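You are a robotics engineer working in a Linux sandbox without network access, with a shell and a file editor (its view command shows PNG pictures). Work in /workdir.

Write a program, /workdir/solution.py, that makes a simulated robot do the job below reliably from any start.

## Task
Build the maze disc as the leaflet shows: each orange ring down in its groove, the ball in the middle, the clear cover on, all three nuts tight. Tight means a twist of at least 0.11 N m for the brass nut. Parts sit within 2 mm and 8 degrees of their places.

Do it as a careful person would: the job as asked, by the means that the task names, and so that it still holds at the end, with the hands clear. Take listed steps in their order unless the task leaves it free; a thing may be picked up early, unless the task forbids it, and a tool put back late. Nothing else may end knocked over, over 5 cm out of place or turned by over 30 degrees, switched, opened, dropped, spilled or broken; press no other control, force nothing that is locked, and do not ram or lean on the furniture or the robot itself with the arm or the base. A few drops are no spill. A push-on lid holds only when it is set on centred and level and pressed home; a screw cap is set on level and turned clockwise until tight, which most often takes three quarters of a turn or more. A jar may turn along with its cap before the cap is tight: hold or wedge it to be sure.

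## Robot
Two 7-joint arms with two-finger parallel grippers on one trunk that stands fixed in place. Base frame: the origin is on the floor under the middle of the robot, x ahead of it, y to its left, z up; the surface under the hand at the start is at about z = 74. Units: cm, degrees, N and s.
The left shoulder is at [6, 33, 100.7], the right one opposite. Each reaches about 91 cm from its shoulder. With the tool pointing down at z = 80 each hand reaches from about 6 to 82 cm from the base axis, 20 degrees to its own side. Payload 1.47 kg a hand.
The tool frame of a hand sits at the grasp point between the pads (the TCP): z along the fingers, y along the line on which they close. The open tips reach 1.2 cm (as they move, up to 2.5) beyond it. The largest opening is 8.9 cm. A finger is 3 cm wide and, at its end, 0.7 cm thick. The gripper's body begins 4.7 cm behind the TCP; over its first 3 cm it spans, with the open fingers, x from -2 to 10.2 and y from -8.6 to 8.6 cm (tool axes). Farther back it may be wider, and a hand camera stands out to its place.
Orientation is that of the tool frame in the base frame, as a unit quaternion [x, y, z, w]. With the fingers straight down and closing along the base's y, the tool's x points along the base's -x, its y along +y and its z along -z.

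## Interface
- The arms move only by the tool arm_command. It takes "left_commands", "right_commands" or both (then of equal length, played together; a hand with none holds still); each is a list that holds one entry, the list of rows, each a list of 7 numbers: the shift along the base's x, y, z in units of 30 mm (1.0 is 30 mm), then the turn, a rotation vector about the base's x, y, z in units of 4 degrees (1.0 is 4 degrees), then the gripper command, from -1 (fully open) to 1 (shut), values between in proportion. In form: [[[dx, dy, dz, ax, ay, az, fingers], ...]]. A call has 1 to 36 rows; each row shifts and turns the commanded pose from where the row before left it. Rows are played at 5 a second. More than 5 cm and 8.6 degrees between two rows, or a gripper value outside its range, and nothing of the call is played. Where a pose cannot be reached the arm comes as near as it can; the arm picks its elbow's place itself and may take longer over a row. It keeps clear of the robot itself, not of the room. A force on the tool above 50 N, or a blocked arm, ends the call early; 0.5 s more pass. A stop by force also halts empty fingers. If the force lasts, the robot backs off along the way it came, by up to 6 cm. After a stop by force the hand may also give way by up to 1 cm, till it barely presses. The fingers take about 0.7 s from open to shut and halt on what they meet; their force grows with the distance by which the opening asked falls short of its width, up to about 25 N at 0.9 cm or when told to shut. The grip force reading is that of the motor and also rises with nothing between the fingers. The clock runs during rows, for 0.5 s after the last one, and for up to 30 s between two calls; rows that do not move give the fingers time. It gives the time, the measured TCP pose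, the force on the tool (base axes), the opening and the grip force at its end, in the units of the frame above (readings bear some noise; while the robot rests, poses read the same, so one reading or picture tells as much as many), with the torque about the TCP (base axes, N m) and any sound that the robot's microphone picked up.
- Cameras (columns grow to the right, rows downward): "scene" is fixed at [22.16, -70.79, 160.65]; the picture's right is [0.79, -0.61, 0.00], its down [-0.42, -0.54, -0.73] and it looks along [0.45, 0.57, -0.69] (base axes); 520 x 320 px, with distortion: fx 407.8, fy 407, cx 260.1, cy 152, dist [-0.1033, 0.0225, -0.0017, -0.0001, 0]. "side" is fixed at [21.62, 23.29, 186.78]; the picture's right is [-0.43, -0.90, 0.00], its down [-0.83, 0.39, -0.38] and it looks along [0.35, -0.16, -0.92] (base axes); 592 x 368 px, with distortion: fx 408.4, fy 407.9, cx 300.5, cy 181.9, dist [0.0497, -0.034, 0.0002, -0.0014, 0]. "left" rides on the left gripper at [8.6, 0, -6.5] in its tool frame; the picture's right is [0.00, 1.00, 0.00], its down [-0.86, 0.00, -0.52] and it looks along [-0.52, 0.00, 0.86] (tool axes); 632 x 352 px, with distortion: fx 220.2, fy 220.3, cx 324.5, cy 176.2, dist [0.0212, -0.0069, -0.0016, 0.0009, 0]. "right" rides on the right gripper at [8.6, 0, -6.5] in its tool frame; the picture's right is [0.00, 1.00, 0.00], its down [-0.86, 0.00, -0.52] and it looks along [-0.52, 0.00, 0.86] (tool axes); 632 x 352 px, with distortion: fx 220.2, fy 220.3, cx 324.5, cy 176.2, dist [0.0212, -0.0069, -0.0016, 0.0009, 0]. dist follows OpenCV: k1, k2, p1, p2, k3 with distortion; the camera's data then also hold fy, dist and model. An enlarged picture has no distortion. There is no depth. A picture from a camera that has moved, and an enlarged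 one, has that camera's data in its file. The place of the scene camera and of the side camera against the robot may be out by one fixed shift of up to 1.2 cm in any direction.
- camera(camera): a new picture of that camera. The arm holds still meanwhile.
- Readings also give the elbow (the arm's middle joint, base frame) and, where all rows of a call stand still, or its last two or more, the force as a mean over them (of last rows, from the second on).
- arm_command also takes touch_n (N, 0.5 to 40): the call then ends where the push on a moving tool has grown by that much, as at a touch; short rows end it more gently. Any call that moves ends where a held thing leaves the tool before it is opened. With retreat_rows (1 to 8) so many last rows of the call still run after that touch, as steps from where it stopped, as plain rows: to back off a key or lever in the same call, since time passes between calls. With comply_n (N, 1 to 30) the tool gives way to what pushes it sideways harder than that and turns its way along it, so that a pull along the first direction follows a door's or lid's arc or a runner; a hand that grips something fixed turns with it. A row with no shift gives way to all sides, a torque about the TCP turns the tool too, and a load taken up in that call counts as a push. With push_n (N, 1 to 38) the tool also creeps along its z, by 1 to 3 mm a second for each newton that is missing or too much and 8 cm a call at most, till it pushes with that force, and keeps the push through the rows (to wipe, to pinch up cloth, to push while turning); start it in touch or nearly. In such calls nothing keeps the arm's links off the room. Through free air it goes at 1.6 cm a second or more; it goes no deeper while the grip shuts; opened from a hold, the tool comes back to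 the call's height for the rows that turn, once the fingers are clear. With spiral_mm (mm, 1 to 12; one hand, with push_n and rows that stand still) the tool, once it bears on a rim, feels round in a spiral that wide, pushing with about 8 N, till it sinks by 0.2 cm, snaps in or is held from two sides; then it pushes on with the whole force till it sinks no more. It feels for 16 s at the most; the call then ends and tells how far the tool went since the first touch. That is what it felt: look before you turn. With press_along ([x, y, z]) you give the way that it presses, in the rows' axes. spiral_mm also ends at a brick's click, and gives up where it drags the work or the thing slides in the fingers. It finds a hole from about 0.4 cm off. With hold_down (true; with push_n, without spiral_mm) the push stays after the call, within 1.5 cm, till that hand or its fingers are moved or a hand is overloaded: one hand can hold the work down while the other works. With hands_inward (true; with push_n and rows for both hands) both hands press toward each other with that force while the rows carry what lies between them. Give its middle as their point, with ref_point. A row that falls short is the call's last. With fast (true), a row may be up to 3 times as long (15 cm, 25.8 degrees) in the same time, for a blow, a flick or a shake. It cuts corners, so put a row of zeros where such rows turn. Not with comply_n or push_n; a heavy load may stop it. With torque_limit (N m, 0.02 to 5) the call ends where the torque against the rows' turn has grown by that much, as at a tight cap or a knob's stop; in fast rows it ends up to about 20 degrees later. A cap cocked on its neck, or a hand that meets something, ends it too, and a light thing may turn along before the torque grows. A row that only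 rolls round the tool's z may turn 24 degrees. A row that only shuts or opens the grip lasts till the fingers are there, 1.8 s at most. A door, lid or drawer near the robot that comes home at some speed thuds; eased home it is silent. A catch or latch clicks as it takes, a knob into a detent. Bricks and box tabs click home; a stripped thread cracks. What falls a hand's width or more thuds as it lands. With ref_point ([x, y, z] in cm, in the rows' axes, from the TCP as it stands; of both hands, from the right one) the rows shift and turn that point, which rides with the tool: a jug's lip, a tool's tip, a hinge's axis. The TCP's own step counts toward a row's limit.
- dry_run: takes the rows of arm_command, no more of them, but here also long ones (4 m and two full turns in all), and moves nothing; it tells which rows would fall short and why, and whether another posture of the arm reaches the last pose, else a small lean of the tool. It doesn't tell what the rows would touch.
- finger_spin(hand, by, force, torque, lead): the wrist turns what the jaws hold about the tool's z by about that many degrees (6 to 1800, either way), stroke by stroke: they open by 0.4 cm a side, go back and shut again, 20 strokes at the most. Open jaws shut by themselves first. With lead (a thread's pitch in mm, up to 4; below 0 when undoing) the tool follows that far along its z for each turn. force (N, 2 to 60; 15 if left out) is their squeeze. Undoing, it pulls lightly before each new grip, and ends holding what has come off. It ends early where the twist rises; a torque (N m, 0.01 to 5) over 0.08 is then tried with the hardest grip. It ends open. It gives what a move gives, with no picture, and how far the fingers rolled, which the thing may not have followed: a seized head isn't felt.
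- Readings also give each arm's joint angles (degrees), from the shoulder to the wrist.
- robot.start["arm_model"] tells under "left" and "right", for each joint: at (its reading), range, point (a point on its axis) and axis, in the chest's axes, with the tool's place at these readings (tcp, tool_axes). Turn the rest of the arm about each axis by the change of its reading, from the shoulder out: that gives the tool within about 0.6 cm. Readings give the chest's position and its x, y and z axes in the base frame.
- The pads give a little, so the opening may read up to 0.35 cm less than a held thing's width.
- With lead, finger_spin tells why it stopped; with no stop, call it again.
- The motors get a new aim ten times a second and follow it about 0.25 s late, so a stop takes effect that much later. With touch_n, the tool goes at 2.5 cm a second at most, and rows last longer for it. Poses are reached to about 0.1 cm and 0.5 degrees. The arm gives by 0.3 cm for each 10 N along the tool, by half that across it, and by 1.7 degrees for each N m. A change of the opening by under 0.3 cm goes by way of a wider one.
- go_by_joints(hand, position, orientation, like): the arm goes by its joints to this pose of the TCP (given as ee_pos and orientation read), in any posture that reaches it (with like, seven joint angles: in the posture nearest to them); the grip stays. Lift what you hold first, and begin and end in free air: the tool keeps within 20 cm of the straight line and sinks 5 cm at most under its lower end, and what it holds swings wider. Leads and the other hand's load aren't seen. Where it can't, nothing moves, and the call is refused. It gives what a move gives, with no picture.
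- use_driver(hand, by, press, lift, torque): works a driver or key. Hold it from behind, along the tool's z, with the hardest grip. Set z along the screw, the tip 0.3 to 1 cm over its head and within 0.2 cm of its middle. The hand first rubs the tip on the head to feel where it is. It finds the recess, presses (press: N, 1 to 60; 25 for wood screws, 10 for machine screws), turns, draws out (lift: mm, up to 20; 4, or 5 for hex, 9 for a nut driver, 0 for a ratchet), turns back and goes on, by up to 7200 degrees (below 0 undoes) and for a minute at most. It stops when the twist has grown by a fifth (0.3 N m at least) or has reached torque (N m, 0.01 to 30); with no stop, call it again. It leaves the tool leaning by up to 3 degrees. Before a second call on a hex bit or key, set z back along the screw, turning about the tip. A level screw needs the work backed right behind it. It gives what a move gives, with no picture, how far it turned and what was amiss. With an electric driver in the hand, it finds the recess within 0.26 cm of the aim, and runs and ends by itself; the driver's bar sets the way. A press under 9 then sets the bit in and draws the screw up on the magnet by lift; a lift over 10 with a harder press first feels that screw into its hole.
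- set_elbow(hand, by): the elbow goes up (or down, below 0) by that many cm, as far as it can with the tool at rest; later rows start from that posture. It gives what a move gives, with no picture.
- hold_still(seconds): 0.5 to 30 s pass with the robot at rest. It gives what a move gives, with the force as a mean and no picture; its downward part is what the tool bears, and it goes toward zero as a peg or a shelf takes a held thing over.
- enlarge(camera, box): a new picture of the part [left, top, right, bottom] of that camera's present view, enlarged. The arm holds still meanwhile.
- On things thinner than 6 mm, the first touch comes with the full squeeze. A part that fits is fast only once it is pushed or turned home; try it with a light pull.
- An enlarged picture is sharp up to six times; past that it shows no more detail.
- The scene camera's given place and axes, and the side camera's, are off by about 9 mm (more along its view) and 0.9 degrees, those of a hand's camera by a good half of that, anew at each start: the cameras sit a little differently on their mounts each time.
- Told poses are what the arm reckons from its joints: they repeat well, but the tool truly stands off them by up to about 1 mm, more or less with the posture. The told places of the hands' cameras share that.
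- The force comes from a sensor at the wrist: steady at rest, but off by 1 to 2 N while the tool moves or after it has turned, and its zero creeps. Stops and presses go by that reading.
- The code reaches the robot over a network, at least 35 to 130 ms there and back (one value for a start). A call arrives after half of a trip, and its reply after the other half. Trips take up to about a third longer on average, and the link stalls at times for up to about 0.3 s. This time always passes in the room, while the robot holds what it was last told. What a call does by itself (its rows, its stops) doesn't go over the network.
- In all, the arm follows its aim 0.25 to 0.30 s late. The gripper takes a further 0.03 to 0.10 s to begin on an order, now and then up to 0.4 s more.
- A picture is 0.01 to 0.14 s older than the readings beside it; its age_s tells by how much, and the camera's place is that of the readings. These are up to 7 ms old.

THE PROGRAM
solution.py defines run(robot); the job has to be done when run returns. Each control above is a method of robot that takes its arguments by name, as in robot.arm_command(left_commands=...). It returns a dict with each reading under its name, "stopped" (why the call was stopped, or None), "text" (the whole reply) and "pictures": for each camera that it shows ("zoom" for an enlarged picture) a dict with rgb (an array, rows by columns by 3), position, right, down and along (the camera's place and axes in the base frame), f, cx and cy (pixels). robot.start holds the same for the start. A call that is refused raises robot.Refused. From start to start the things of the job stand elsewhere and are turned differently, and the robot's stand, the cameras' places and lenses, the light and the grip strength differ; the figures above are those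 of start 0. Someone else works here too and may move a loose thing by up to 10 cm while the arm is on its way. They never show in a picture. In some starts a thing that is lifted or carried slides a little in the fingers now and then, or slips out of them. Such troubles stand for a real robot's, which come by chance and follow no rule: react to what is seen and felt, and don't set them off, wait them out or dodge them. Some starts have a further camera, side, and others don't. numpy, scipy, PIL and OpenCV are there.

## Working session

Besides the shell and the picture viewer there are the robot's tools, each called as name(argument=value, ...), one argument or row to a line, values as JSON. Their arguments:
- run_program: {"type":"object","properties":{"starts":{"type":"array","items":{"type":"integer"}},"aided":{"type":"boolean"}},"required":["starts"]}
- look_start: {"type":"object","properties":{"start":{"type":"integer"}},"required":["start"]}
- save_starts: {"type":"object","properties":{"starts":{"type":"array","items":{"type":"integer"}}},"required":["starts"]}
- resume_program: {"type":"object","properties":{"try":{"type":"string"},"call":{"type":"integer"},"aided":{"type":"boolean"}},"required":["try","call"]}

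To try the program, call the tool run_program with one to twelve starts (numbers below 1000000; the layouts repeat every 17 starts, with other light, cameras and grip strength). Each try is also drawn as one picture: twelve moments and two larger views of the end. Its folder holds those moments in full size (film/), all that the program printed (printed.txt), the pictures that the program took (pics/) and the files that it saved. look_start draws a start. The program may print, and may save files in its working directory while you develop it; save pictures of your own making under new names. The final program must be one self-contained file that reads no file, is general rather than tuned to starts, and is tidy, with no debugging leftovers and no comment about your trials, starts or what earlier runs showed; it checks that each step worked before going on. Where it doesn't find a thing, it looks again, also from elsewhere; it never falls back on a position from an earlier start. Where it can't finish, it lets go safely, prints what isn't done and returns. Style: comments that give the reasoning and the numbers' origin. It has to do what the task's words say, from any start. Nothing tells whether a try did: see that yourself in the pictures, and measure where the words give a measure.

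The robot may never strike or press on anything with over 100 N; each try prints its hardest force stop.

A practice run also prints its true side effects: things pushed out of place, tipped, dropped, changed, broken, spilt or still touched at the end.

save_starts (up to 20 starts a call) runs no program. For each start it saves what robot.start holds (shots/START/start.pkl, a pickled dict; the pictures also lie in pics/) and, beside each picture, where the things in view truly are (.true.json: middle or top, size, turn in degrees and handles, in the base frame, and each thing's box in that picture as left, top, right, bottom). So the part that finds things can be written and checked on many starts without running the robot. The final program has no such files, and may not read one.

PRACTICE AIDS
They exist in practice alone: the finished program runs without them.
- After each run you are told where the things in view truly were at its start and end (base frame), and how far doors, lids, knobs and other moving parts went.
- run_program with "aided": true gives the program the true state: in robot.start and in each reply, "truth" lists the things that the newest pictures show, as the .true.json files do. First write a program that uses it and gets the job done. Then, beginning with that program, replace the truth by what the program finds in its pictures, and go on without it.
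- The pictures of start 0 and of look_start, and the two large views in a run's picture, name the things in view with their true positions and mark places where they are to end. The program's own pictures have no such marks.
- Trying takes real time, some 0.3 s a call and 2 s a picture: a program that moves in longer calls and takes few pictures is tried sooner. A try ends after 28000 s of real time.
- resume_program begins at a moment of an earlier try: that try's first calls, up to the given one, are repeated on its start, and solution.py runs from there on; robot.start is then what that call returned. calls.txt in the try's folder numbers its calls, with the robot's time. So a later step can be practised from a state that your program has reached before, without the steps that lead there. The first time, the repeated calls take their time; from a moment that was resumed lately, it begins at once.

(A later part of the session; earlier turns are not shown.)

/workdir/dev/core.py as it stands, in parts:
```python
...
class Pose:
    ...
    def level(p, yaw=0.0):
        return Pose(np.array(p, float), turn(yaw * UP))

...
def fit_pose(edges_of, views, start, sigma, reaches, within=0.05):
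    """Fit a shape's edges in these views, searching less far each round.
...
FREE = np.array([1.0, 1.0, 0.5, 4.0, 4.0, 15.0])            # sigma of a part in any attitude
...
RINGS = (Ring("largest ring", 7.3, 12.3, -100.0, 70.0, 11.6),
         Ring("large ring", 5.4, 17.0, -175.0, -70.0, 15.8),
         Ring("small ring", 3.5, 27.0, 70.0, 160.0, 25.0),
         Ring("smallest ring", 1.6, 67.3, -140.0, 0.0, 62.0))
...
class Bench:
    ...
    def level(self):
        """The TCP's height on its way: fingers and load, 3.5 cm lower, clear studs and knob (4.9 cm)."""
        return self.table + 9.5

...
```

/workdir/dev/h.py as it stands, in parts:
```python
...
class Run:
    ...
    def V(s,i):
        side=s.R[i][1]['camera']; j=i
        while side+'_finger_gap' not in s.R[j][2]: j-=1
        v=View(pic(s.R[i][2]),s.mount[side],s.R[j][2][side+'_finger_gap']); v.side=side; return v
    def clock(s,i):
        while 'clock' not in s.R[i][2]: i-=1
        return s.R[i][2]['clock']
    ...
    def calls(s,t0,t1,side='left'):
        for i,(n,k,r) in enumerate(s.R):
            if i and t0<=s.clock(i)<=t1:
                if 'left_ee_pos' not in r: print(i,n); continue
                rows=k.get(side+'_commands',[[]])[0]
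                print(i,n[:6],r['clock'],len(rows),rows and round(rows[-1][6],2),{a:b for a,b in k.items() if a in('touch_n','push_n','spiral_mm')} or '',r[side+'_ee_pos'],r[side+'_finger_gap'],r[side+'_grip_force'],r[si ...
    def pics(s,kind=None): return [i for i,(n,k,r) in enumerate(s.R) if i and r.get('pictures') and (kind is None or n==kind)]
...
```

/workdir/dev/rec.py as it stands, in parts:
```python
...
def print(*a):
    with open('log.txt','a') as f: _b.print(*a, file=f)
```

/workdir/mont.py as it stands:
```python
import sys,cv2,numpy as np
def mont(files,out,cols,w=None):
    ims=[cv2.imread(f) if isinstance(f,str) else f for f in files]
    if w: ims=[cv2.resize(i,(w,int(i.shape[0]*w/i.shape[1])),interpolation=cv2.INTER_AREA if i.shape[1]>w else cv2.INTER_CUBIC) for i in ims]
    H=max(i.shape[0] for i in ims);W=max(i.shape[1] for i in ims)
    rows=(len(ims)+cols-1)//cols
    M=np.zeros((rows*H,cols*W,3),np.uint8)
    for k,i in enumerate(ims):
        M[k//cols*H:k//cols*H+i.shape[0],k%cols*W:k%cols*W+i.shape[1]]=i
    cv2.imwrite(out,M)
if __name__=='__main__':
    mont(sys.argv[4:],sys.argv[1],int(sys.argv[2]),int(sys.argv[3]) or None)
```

View /workdir/dev/o.png

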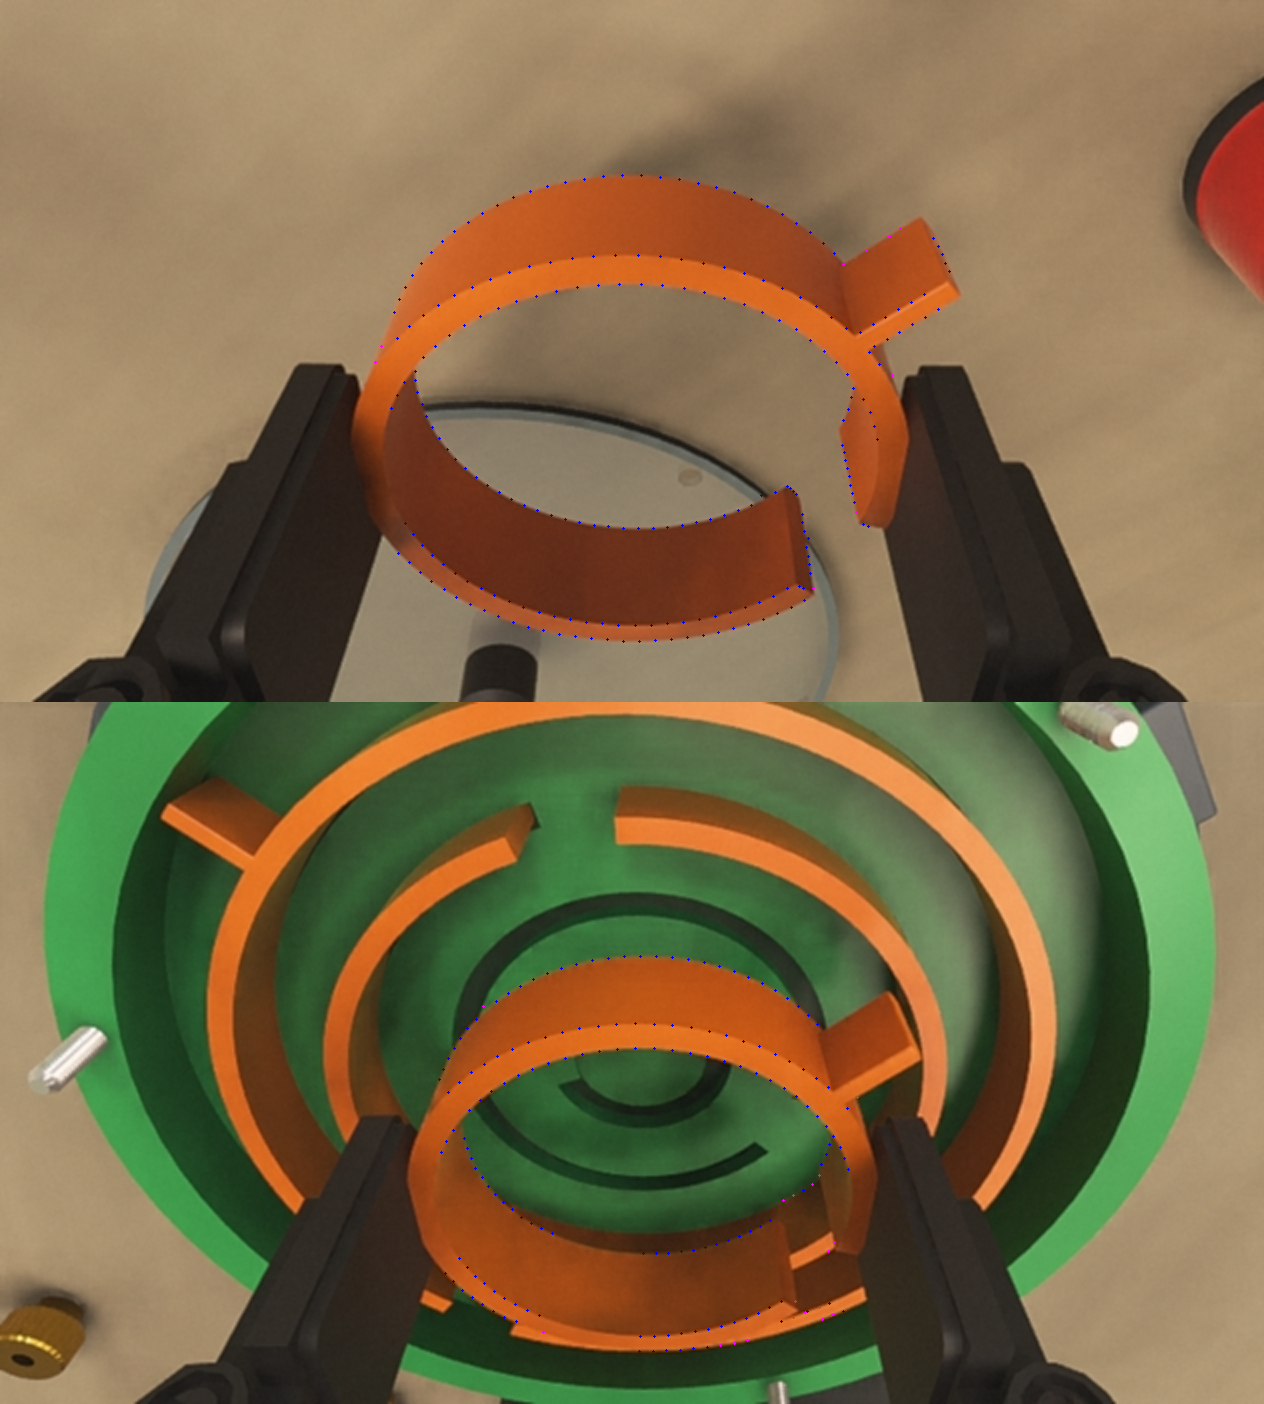

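```bash
cd /workdir/dev; python3 - <<'E'
from h import *
r=Run('021_start82'); r.calls(436,444.6); print(); r.calls(488,496); print()
for s in (80,81,82,83,84,85):
    r=Run(f'021_start{s}')
    i=[i for i,(n,k,x) in enumerate(r.R) if k.get('touch_n')==3][0]; x=r.R[i][2]; print(s,x['left_ee_pos'],x['left_ft_force'],x['left_finger_gap'],r.dish.p,x['stopped'][:20], r.R[0][2]['chest position'])
E
```

```text
196 arm_co 436.5 17 -0.93  [46.4, 70.05, 83.44] 8.61 0.1 [0.6, 0.4, -1.6]  
197 enlarge
198 arm_co 438.8 7 -0.93  [46.26, 69.77, 78.39] 8.61 0.1 [0.4, 0.3, -1.7]  
199 arm_co 440.2 4 -0.93 {'touch_n': 4} [46.3, 69.77, 76.93] 8.61 0.1 [0.0, -0.1, 0.0]  
200 arm_co 441.3 2 -0.93  [46.31, 69.76, 76.94] 8.61 0.0 [-0.1, 0.0, -0.1]  
201 arm_co 442.7 3 1.0  [46.28, 69.73, 76.88] 7.35 28.0 [0.0, 0.0, 0.0]  
202 arm_co 444.5 6 1.0  [46.26, 69.75, 83.43] 7.35 27.5 [0.1, -0.1, -0.4]  
203 enlarge

218 arm_co 488.7 35 1.0  [46.31, 69.81, 78.52] 7.35 28.0 [0.4, 0.5, -1.2]  
219 arm_co 491.4 13 1.0 {'touch_n': 3} [46.34, 69.81, 76.88] 7.35 27.9 [0.2, 0.0, 0.2]  stopped in row 11 (left hand): the force on the tool changed by as muc
220 arm_co 492.8 3 -0.93  [46.35, 69.81, 76.88] 8.63 0.1 [0.3, 0.2, 0.1]  
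221 arm_co 495.1 8 -0.93  [46.29, 69.72, 83.37] 8.63 0.0 [0.2, -0.1, 0.0]  

80 [57.02, 13.68, 77.99] [-0.2, 0.0, 0.4] 0.0 [60.58 11.97 75.53] stopped in row 18 (l [0.02, 0.01, 100.7]
81 [56.53, 22.66, 77.96] [-0.3, -0.1, 0.5] 0.0 [60.49 22.05 75.51] stopped in row 17 (l [0.01, 0.02, 100.7]
82 [57.39, 22.58, 77.89] [0.0, 0.1, 0.5] 0.0 [60.46 21.99 75.42] stopped in row 17 (l [0.0, -0.01, 100.69]
83 [55.52, 13.67, 77.91] [-0.1, -0.1, 0.2] 0.0 [60.47 12.1  75.46] stopped in row 17 (l [0.0, 0.0, 100.71]
84 [56.77, 13.72, 77.97] [0.2, 0.3, 0.7] 0.0 [60.52 11.9  75.52] stopped in row 17 (l [-0.01, -0.0, 100.72]
85 [55.93, 3.91, 77.93] [-0.1, 0.5, 0.7] 0.0 [60.38  1.91 75.48] stopped in row 18 (l [-0.02, -0.01, 100.7]
```

```bash
cd /workdir/dev; cat > k2.py <<'E'
from h import *
core.print=lambda *a:None
for name in ('021_start82','021_start83','021_start81'):
    r=Run(name); out=[]
    for nm,side,t,p,yaw in re.findall(r'take (\w+ ring) (\w+) .* t=(\S+)\n(?:.*share.*\n)+ +look \(array\(\[([^\]]*)\]\), np.float64\(([^)]*)\)',r.log)[:9]:
        if side!='left': continue
        ring=[x for x in RINGS if x.name==nm][0]; P=Pose.level(np.array(p.split(','),float),float(yaw))
        i=[i for i in r.pics() if r.clock(i)>float(t)][0]; v=r.V(i)
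        q,s=fit_pose(ring.edges,[v],P,FREE,(.25,.12,.08))
        out.append(f"{nm[:-5]} z{q.p[2]:.2f} t{q.tilt:.1f} s{s:.2f}")
    print(name,r.dish.p[2],' | '.join(out))
E
python3 k2.py
```

```text
021_start82 75.42 largest z73.95 t0.0 s0.96 | large z73.96 t0.1 s0.98 | large z74.00 t0.2 s0.98 | large z73.97 t0.1 s0.98 | small z73.95 t0.2 s0.96 | small z73.97 t0.3 s0.96 | small z73.97 t0.3 s0.98
021_start83 75.46 largest z74.04 t0.0 s0.97 | large z74.02 t0.2 s0.96 | small z74.05 t0.1 s1.00 | small z74.03 t0.2 s0.95 | smallest z74.01 t0.5 s0.96 | smallest z75.08 t1.8 s0.81 | smallest z74.01 t0.5 s0.94
021_start81 75.51 largest z74.05 t0.0 s0.96 | large z74.05 t0.1 s0.97 | small z74.08 t0.3 s0.96 | small z74.04 t0.3 s0.98 | smallest z74.05 t0.5 s0.94 | smallest z75.08 t1.8 s0.82 | smallest z74.05 t0.5 s0.94
```

```bash
cd /workdir && ls && wc -l src/*.py && cat src/10_head.py src/80_job.py
```

```text
__pycache__
dev
mk.sh
mont.py
pics
runs
shots
solution.py
src
start0
tr.py
  163 src/10_head.py
  315 src/20_view.py
  269 src/30_shapes.py
  198 src/35_parts.py
  169 src/40_arm.py
   61 src/50_dish.py
  117 src/60_bench.py
  278 src/70_hands.py
  342 src/80_job.py
 1912 total
"""Build the green maze disc: four rings, the ball, the cover and three nuts.

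Units are cm, degrees and N, in the robot's base frame unless a name says otherwise.

The arm whose shoulder is nearer the dish builds. Either arm first moves a part that the
builder cannot take from straight above to a free place where it can. The rings have only
0.3 mm of play, so the hand cameras are calibrated on the dish, and each part is measured
in the fingers, in one picture with the dish, just before it goes in.
"""
import contextlib
import copy
import functools
import itertools
from dataclasses import dataclass

import cv2
import numpy as np
from scipy import ndimage
from scipy.optimize import least_squares
from scipy.spatial.transform import Rotation

# ---------------------------------------------------------------------------- the kit
# Sizes were measured in enlarged pictures of the parts. The dish's frame has its origin in
# the middle of its floor and its x toward the stud that the innermost bridge faces.
FLOOR_HEIGHT = 1.5        # of the dish's floor over the table
RIM_HEIGHT = 1.5          # of the rim over that floor
RIM_RADII = (9.0, 10.0)
FIXTURE_RADIUS = 11.4     # the grey plate that the dish is clamped to
GROOVE_DEPTH = 0.3
GROOVE_WIDTH = 0.465
STUD_RADIUS = 9.5         # of the circle that the three studs stand on
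STUD_ANGLES = (0.0, 120.0, 240.0)
STUD_TOP = 2.8            # over the floor
STUD_TIP = 0.15           # the radius of its flat end, inside the chamfer
STUD_PITCH_MM = 0.8       # the studs are 5 mm thick: M5
RING_HEIGHT = 1.8
RING_WALL = 0.4
RING_SPACING = 1.9
FIN_LENGTH, FIN_WIDTH = 1.3, 0.3
BALL_RADIUS = 0.6
POCKET_DEPTH = 0.2        # of the flat place for the ball, under the floor
BALL_CREEP = np.array([-0.07, 0.0, 0.0])      # its mean shift while the nuts shake the dish
COVER_RADII, COVER_THICKNESS = (9.85, 10.14), 0.3       # the radii of its opaque edge
HOLE_RADIUS = 0.32
KNOB_RADIUS, KNOB_TOP = 1.1, 1.9
NUT_RADIUS, NUT_HEIGHT = 1.0, 1.5
NUT_FACE, NUT_BORE = 0.92, 0.29                         # radii on its flat top
NUT_LEAD_IN = 0.52        # how far it sinks over a stud before its thread begins

LEAFLET_RUN = 0.72        # a leaflet leans back by 19 cm over its height of 26.5

# -------------------------------------------------------------------------- the robot
TABLE_GUESS = 74.0        # from the robot's description; felt before it is relied on
DOWN = np.diag([-1.0, 1.0, -1.0])              # the tool pointing down at yaw 0
CAMERA_AT = np.array([8.6, 0.0, -6.5])         # the hand camera, in the tool frame
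CAMERA_AXES = np.array([[0.0, -0.8562, -0.5166], [1.0, 0.0, 0.0], [0.0, -0.5166, 0.8562]])
CAMERA_SLANT = 31.1       # degrees between its view and the fingers
ARM_STRETCH = 64.9        # shoulder to wrist with a straight elbow, from arm_model
WRIST_BACK, WRIST_ASIDE = 24.7, 7.6            # the wrist's middle from the TCP, likewise
FULL_OPENING = 8.9
FINGER_END, FINGER_TAPER = 0.7, 0.5            # a fingertip's thickness, and its growth per cm
UP = np.array([0.0, 0.0, 1.0])


class Trouble(Exception):
    """An attempt at a step has failed; another may work."""


class Hopeless(Exception):
    """A step cannot be done."""


# ----------------------------------------------------------------------------- geometry
def turn(vector):
    """The rotation matrix of a rotation vector in degrees."""
    return Rotation.from_rotvec(vector, degrees=True).as_matrix()


def turn_vector(matrix):
    return Rotation.from_matrix(matrix).as_rotvec(degrees=True)


def wrap(angle, period=360.0):
    return (angle + period / 2) % period - period / 2


def radial(angle):
    """Level unit vectors at these bearings."""
    a = np.radians(angle)
    return np.stack([np.cos(a), np.sin(a), np.zeros_like(a)], axis=-1)


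def bearing(vector):
    return np.degrees(np.arctan2(vector[..., 1], vector[..., 0]))


def apart(a, b):
    """The level distance between points."""
    return np.linalg.norm(np.asarray(a)[..., :2] - np.asarray(b)[..., :2], axis=-1)


def swing(a, b):
    """The rotation vector of the shortest turn from direction a to direction b."""
    axis = np.cross(a, b)
    sine = np.linalg.norm(axis)
    return axis / max(sine, 1e-9) * np.degrees(np.arctan2(sine, np.dot(a, b)))


def upright(axes):
    """A tool's axes, swung so that it points straight down."""
    return turn(swing(axes[:, 2], -UP)) @ axes


@dataclass
class Pose:
    p: np.ndarray
    R: np.ndarray

    @staticmethod
    def level(p, yaw=0.0):
        return Pose(np.array(p, float), turn(yaw * UP))

    @staticmethod
    def tool(p, yaw, lean=0.0):
        """A tool that points down, then leans about its closing line (away from its camera)."""
        return Pose(np.array(p, float), turn(yaw * UP) @ turn([0.0, -lean, 0.0]) @ DOWN)

    def __matmul__(self, other):
        return Pose(self.p + self.R @ other.p, self.R @ other.R)

    def __call__(self, points):
        return np.asarray(points, float) @ self.R.T + self.p

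    def inverse(self):
        return Pose(-self.R.T @ self.p, self.R.T)

    def shifted(self, by):
        return Pose(self.p + by, self.R)

    def nudged(self, six):
        """Shifted by six[:3] and turned about its own origin by six[3:], in base axes."""
        return Pose(self.p + six[:3], turn(six[3:]) @ self.R)

    def error_to(self, other):
        """The six numbers that nudge this pose into the other."""
        return np.r_[other.p - self.p, turn_vector(other.R @ self.R.T)]

    def backed(self, distance):
        """A tool, drawn back along its fingers."""
        return self.shifted(-distance * self.R[:, 2])

    def at_height(self, z):
        return self.shifted((z - self.p[2]) * UP)

    @property
    def yaw(self):
        return bearing(turn(swing(self.R[:, 2], UP)) @ self.R[:, 0])

    @property
    def tilt(self):
        return np.linalg.norm(swing(self.R[:, 2], UP))


# ------------------------------------------------------------------------------ the job
class Job(Hands):
    """The leaflet's steps, each followed by its check."""

    # ---- getting ready
    def find_dish(self):
        """Its middle, to about 2 cm. If the arms hide it, they move aside, and then look along the table."""
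        def views():
            yield from (View(picture) for picture in self.link.robot.start["pictures"].values())
            for arm in self.arms:
                self.park(arm)
            yield View(self.link.call("camera", camera="scene")["pictures"]["scene"])
            for y in (15, 40, -15, -40):
                point = np.array([58.0, y, TABLE_GUESS])
                arm = self.nearest_arm(point)
                self.travel(arm, arm.facing(point, 40, 25))
                yield arm.look()

        for view in views():
            centre, score = spot_dish(view, TABLE_GUESS + FLOOR_HEIGHT)
            print("  dish", centre, score)  #D
            if score > 0.7:
                return centre
        raise Hopeless("the dish is nowhere to be seen")

    def views_of_dish(self, arm, centre, stations):
        views = []
        arm.set_fingers(FULL_OPENING, wait=False)
        for winding, lean, distance in stations:
            pose = arm.facing(centre, distance, winding, lean)
            while arm.slack(pose) < 2:
                pose = pose.shifted(radial(bearing(arm.shoulder - centre)))
            self.travel(arm, pose)
            views.append(arm.look_at(around(centre, RIM_RADII[1] + 1.5, RIM_HEIGHT)))
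        return views

    def feel(self, point, reach):
        """The height of the surface within reach cm of point, felt with the builder's shut fingers, or None."""
        arm = self.builder
        above = point + (reach + fingertip(0)) * UP
        arm.set_fingers(0, wait=False)
        self.travel(arm, Pose.tool(above, arm.yaw_for(above, np.clip(arm.wound(), 30, 330))))
        return arm.pose.p[2] - fingertip(0) if arm.advance(2 * reach, newtons=3) else None

    def calibrate_builder(self, centre):
        """Returns the dish's pose as the builder's calibrated camera has it."""
        arm = self.builder
        # Four rolls tell the camera's shift from the dish's; two leans tell its height from its pitch.
        views = self.views_of_dish(arm, centre, ((25, 0, 21), (110, 0, 21), (200, 0, 21), (290, 0, 21),
                                                 (180, -20, 21), (25, 15, 22)))
        centre = np.r_[align_dish(views[0], centre).p[:2], centre[2]]
        # Halfway out, the shut fingers span the grooves.
        floor = self.feel(centre + 4.5 * radial(bearing(arm.shoulder - centre)), 3.0)
        if floor is None:
            raise Hopeless("the dish's floor is not where it seems to be")
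        centre[2] = floor
        arm.mount, dish, share = calibrate(views, Pose.level(centre), np.array([3, 3, 0.02, 30]))
        print("  calibrated", arm.side, arm.mount, dish.p, dish.yaw, share)  #D
        if share < 0.7:
            raise Hopeless("the dish's grooves cannot be made out")
        return dish

    def prepare(self):
        """Calibrate both hand cameras on the empty dish, and find the parts."""
        dish = Pose.level(self.find_dish())
        for arm in self.arms:
            arm.raise_elbow()
        # The farthest stud is only just within reach, so the exact place decides which arm builds.
        for _ in self.arms:
            if self.builder is not self.nearest_arm(dish.p):
                self.builder = self.nearest_arm(dish.p)
                dish = self.calibrate_builder(dish.p)
        self.bench.set_dish(dish)
        helper = next(arm for arm in self.arms if arm is not self.builder)
        views = self.views_of_dish(helper, dish.p, ((25, 8, 26), (60, 8, 26), (110, 0, 26)))
        helper.mount = calibrate(views, dish, np.array([0.05, 0.05, 0.05, 0.1]))[0]
        print("  calibrated", helper.side, helper.mount)  #D
        self.survey()
        print("  survey", [(part.name, None if part.missing else part.pose.p) for part in self.bench.parts], self.link.readings["clock"])  #D
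        print("  leaflets", np.array(self.bench.leaflets).round().tolist())  #D

    # ---- what all steps share
    def present(self, part, height):
        """Hold the part that high over its seat, knowing how it sits in the fingers.

        It is measured over the plain table, since one orange ring cannot be told from another
        behind it. Over the dish a look confirms that it has not slid since.
        Returns that look and the seat in the dish's frame.
        """
        arm, bench = self.builder, self.bench
        load, plain = arm.load, arm.pose
        for attempt in range(4):
            if attempt:     # each time with something else behind it
                self.travel(arm, plain.shifted(attempt * (2 * UP + 3 * radial(bearing(arm.shoulder - plain.p)))))
            held = part.gauge(arm, load.held, bench.rings_beside(part))
            if held is None:
                continue
            off = load.grip.hand @ held
            print("    gauge", off.p * 10, turn_vector(off.R))  #D
            if apart(off.p, (0, 0)) > part.leeway[0] or off.tilt > part.leeway[1]:
                raise Trouble(f"the {part.name} has slid in the fingers")
            load.held = held
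            cost, seat = self.seat_for(part, held.inverse(), load.grip.width)
            if not np.isfinite(cost):
                raise Trouble(f"the {part.name} cannot be put in as it is held")
            self.travel(arm, seat.shifted(height * UP) @ held.inverse())
            view = arm.look_at(part.outline(arm.pose @ held, 0.5), part.outline(seat, 2.0))
            pose = part.confirm(view.without(bench.rings_beside(part)), view.tool @ held)
            if pose:
                load.held = view.tool.inverse() @ pose
                return view, bench.dish.inverse() @ seat
        raise Trouble(f"it is unclear how the {part.name} sits in the fingers")

    def lower(self, seat, drop):
        """Line the load up drop cm over its seat, and lower it till it touches."""
        arm = self.builder
        hand = seat @ arm.load.held.inverse()
        arm.settle(hand.shifted(drop * UP), within=0.05)
        arm.advance(drop + 0.5, newtons=3, step=0.1)
        print("    touch", hand.error_to(arm.pose) * [10, 10, 10, 1, 1, 1], arm.reading("ft_force"))  #D

    def wiggle(self, radius, twist):
        """Press lightly, and move the load twice round a circle, twisting it to and fro, so that it finds its way in."""
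        arm, phase = self.builder, np.arange(0.0, 721.0, 40.0)
        path = np.c_[radius * radial(phase), np.zeros((len(phase), 2)), twist * np.sin(np.radians(1.5 * phase))]
        why = arm.play(np.diff(path, axis=0, prepend=0, append=0), push_n=5, ref_point=(arm.load_pose.p - arm.pose.p).tolist())
        print("    circle", radius, why, (arm.load_pose.p - self.bench.dish.p) * 10, arm.reading("ft_force"))  #D
        if why:
            raise Trouble(f"the {arm.load.part.name} could not be pressed in ({why})")

    def release(self, opening):
        """A hand that still pressed would spring down by 2 mm as it opens. A stop by touch eases it."""
        arm = self.builder
        arm.advance(0.5, newtons=1.5, step=0.1)
        arm.go(arm.pose.backed(0.12))
        self.let_go(arm, opening)

    # ---- the steps
    def fit_ring(self, ring):
        arm, bench = self.builder, self.bench
        # 2.4 cm up, its foot clears the rings that are in.
        view, seat = self.present(ring, 2.4)
        # The dish has a little play on its plate. Seen beside the ring, the arm's own error drops out too.
        view = view.without([(ring, view.tool @ arm.load.held), *bench.rings_beside(ring)])
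        dish, share = fit_pose(DISH.edges, [view], bench.dish, np.array([0.1, 0.1, 0.01, 0.01, 0.01, 0.3]), (0.2, 0.1))
        print("    dish", bench.dish.error_to(dish) * [10, 10, 10, 1, 1, 1], share)  #D
        if share > 0.6:
            bench.dish = Pose.level([*dish.p[:2], bench.dish.p[2]], dish.yaw)
        seat = bench.dish @ seat
        self.lower(seat, GROOVE_DEPTH + 0.2)
        for radius in (0.05, 0.1, 0.15, 0.2):
            self.wiggle(radius, np.degrees(radius / ring.radius))
            if arm.load_pose.p[2] < seat.p[2] + GROOVE_DEPTH / 3:
                break
        else:
            raise Trouble(f"the {ring.name} does not drop into its groove")
        self.release(arm.load.grip.narrow)
        ring.pose, ring.fitted = seat, True
        self.check_rings()

    def check_rings(self):
        """Look at every ring that is in, since a finger may have lifted a neighbour.

        Two looks from opposite sides tell a ring's height: out of its groove it stands 3 mm higher.
        """
        arm, bench = self.builder, self.bench
        views = {ring: [] for ring in bench.rings if ring.fitted}
        arm.set_fingers(FULL_OPENING, wait=False)
        for winding in sorted((30, 200), key=lambda winding: abs(winding - arm.wound())):
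            self.travel(arm, arm.facing(bench.dish.p, 20, winding, -8))
            for ring in views:
                views[ring].append(arm.look_at(ring.outline(ring.pose, 1.0)).without(bench.rings_beside(ring)))
        for ring in views:
            seat = bench.dish @ ring.seats[0]
            # The two postures of the arm may disagree by a millimetre.
            pose, share = fit_pose(ring.upper_edges, views[ring], seat, FREE, (0.16, 0.16, 0.12, 0.12), within=0.1)
            off = seat.inverse() @ pose
            highest = off(around(np.zeros(3), ring.radius))[:, 2].max()
            print("    check", ring.name, off.p * 10, turn_vector(off.R), round(highest * 10, 2), round(share, 2))  #D
            ring.fitted = share > 0.6 and highest < GROOVE_DEPTH / 2 and apart(off.p, (0, 0)) < 0.2
            ring.pose = seat if ring.fitted else pose
            if not ring.fitted:
                print(f"The {ring.name} is not down in its groove.")

    def middle(self, view):
        """The pocket's middle, by the smallest ring as this view has it, so that the arm's own error drops out."""
        ring = self.bench.rings[-1]
        pose, share = fit_pose(ring.upper_edges, [view], ring.pose, ON_TABLE / 20, (0.16, 0.16, 0.12, 0.08))
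        print("    middle", (pose.p - ring.pose.p) * 10, share)  #D
        return (pose if share > 0.6 else ring.pose).p + (GROOVE_DEPTH - POCKET_DEPTH) * UP

    def drop_ball(self, ball):
        """The fingers do not fit inside the smallest ring, so the ball falls the last 1.6 cm."""
        arm, bench = self.builder, self.bench
        view, seat = self.present(ball, 2.0)
        seat = bench.dish @ seat
        aim = Pose(self.middle(view) - BALL_CREEP, seat.R).at_height(seat.p[2])
        arm.settle(aim @ arm.load.held.inverse(), within=0.03)
        self.let_go(arm, 2.0)
        self.look_down(arm, bench.dish.p, 19)
        view = arm.look_at(bench.rings[-1].outline(bench.dish, 0.5))
        aim = Pose.level(self.middle(view) - BALL_CREEP)
        pose = ball.measure(view, aim)
        print("    ball", pose and (pose.p - aim.p) * 10)  #D
        ball.pose, ball.missing = pose or aim, pose is None
        # With the creep allowed for, this keeps it within the 2 mm asked for both now and at the end.
        if ball.missing or apart(pose.p, aim.p) > 0.12:
            raise Trouble("the ball is not in the middle")
        ball.fitted = True

    def free_ball(self):
        """One step toward getting a stray ball out: rings leave, from the middle outward, till the fingers get at it."""
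        bench = self.bench
        rings = [ring for ring in bench.rings if bench.in_dish(ring.pose.p)]
        part = rings[-1] if rings and not self.straight_way(bench.ball, bench.ball.pose) else bench.ball
        part.fitted = False
        self.fetch(part)
        self.put_back(self.builder)

    def set_cover(self, cover):
        """A look tells whether it is down. The hand's height does not: the knob may have slid in the fingers."""
        arm, bench = self.builder, self.bench
        above_studs = STUD_TOP - RIM_HEIGHT + 0.3
        seat = bench.dish @ self.present(cover, above_studs + 1.5)[1]
        self.lower(seat, above_studs)
        for radius in (0.0, 0.1, 0.2, 0.3):
            if radius:
                self.wiggle(radius, np.degrees(radius / STUD_RADIUS))
            if cover.lies_at(arm.look(), seat):
                break
        else:
            raise Trouble("the cover does not drop over the studs")
        self.release(arm.load.grip.opening)
        cover.pose = seat
        if not cover.lies_at(arm.look(), seat):
            raise Trouble("the cover does not lie flat on the dish")
        cover.fitted = True

    def start_nut(self, nut):
        """Set the nut on its stud, and return its seat. Spinning a nut may have turned the dish on its plate."""
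        arm, bench = self.builder, self.bench
        for height in (3.0, 4.0, 5.0):
            view, seat = self.present(nut, height)
            tip = find_stud(view, bench.dish(nut.stud))
            if tip is not None and abs(apart(tip, bench.dish.p) - STUD_RADIUS) < 0.3:
                break
        else:
            raise Trouble(f"the stud for {nut.name} cannot be made out")
        bench.dish = Pose.level(bench.dish.p, bearing(tip - bench.dish.p) - bearing(nut.stud))
        seat = (bench.dish @ seat).shifted(tip - bench.dish(nut.stud))
        self.lower(seat.at_height(tip[2] - NUT_LEAD_IN), NUT_LEAD_IN + 0.3)
        # On the stud's end it would stand 5 mm higher, and beside the stud 5 mm lower.
        if arm.load_pose.p[2] > tip[2] - NUT_LEAD_IN + 0.1:
            arm.play(np.zeros((3, 6)), push_n=6, spiral_mm=2)
            print("    spiral", (arm.load_pose.p - tip) * 10)  #D
        if abs(arm.load_pose.p[2] - tip[2] + NUT_LEAD_IN) > 0.25:
            raise Trouble(f"{nut.name} does not go onto its stud")
        return seat

    def spin(self, sense):
        """Spin the nut between the builder's fingers on (1) or off (-1). Returns why that ended, or an empty text."""
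        arm = self.builder
        # A call makes about three turns; the stud has thread for about six.
        for _ in range(4):
            # Half as much again as the 0.11 N m asked for, since the wrist's reading is rough.
            reply = self.link.call("finger_spin", hand=arm.side, by=1800 * sense, lead=STUD_PITCH_MM * sense,
                                   torque=0.17 if sense > 0 else 0.4)
            print("    spin", reply["stopped"], reply.get("fingers rolled"), arm.pose.p, arm.opening, reply.get("sound"))  #D
            if reply["stopped"]:
                break
        return reply["stopped"] or ""

    def screw_on(self, nut):
        arm, bench = self.builder, self.bench
        seat = self.start_nut(nut)
        load, arm.load, nut.pose = arm.load, None, seat
        tight = "torque asked" in self.spin(1)
        arm.set_fingers(load.grip.opening)
        arm.go(bench.over(arm.pose), step=1.0)
        top = self.feel(seat.p + NUT_HEIGHT * UP, 1.0)
        print("    nut check", top and (top - seat.p[2] - NUT_HEIGHT) * 10)  #D
        if top is None or top < bench.dish(nut.stud)[2] + 0.3:
            nut.missing = True
            raise Trouble(f"{nut.name} is not on its stud")
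        # Felt heights are good to half a millimetre, and one turn less would leave it 0.8 mm higher.
        if not tight or top > seat.p[2] + NUT_HEIGHT + 0.12:
            self.unscrew(nut, seat.at_height(top - NUT_HEIGHT), load.grip)
            raise Trouble(f"{nut.name} did not come tight on the cover")
        nut.fitted = True

    def unscrew(self, nut, pose, grip):
        """Take off a nut that has jammed or has not caught the thread, and end holding it."""
        arm = self.builder
        arm.set_fingers(grip.opening, wait=False)
        self.travel(arm, (pose @ grip.hand).backed(1.5))
        arm.settle(pose @ grip.hand, within=0.05)
        why = self.spin(-1)
        arm.fingers = 1.0
        if not grip.fits(arm.opening):
            arm.set_fingers(grip.opening)
            raise Hopeless(f"{nut.name} neither comes tight nor comes off ({why})")
        arm.load = Load(nut, grip, grip.hand.inverse())

    def build(self):
        """Always do the first step that is not done, anew after a slip, a missed grip or a failed check."""
        bench = self.bench
        self.prepare()
        steps = {Ring: self.fit_ring, Ball: self.drop_ball, Cover: self.set_cover, Nut: self.screw_on}
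        attempts = dict.fromkeys(bench.parts, 0)
        while part := next((part for part in bench.parts if not part.fitted), None):
            attempts[part] += 1
            if attempts[part] > 12:
                raise Hopeless(f"the {part.name} could not be fitted in twelve attempts")
            try:
                self.recover()
                if part.missing:
                    self.search(part)
                if not (bench.ball.fitted or bench.ball.missing) and bench.in_dish(bench.ball.pose.p):
                    self.free_ball()
                    continue
                self.fetch(part)
                steps[type(part)](part)
                print(f"FITTED {part.name} t={self.link.readings['clock']}")  #D
            except Trouble as trouble:
                print(f"Trying again: {trouble}.")

    def leave(self):
        """Set down whatever is still held, and take both hands away."""
        for action in (self.recover, *(functools.partial(self.park, arm) for arm in self.arms)):
            with contextlib.suppress(Trouble):
                action()


def run(robot):
    job = Job(robot)
    try:
        job.build()
    except (Trouble, Hopeless) as reason:
        print(f"Stopped: {reason}.")
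    job.leave()
    undone = [part.name for part in job.bench.parts if not part.fitted]
    print(f"Not fitted: {', '.join(undone)}." if undone else "The maze disc is built and its nuts are tight.")
```

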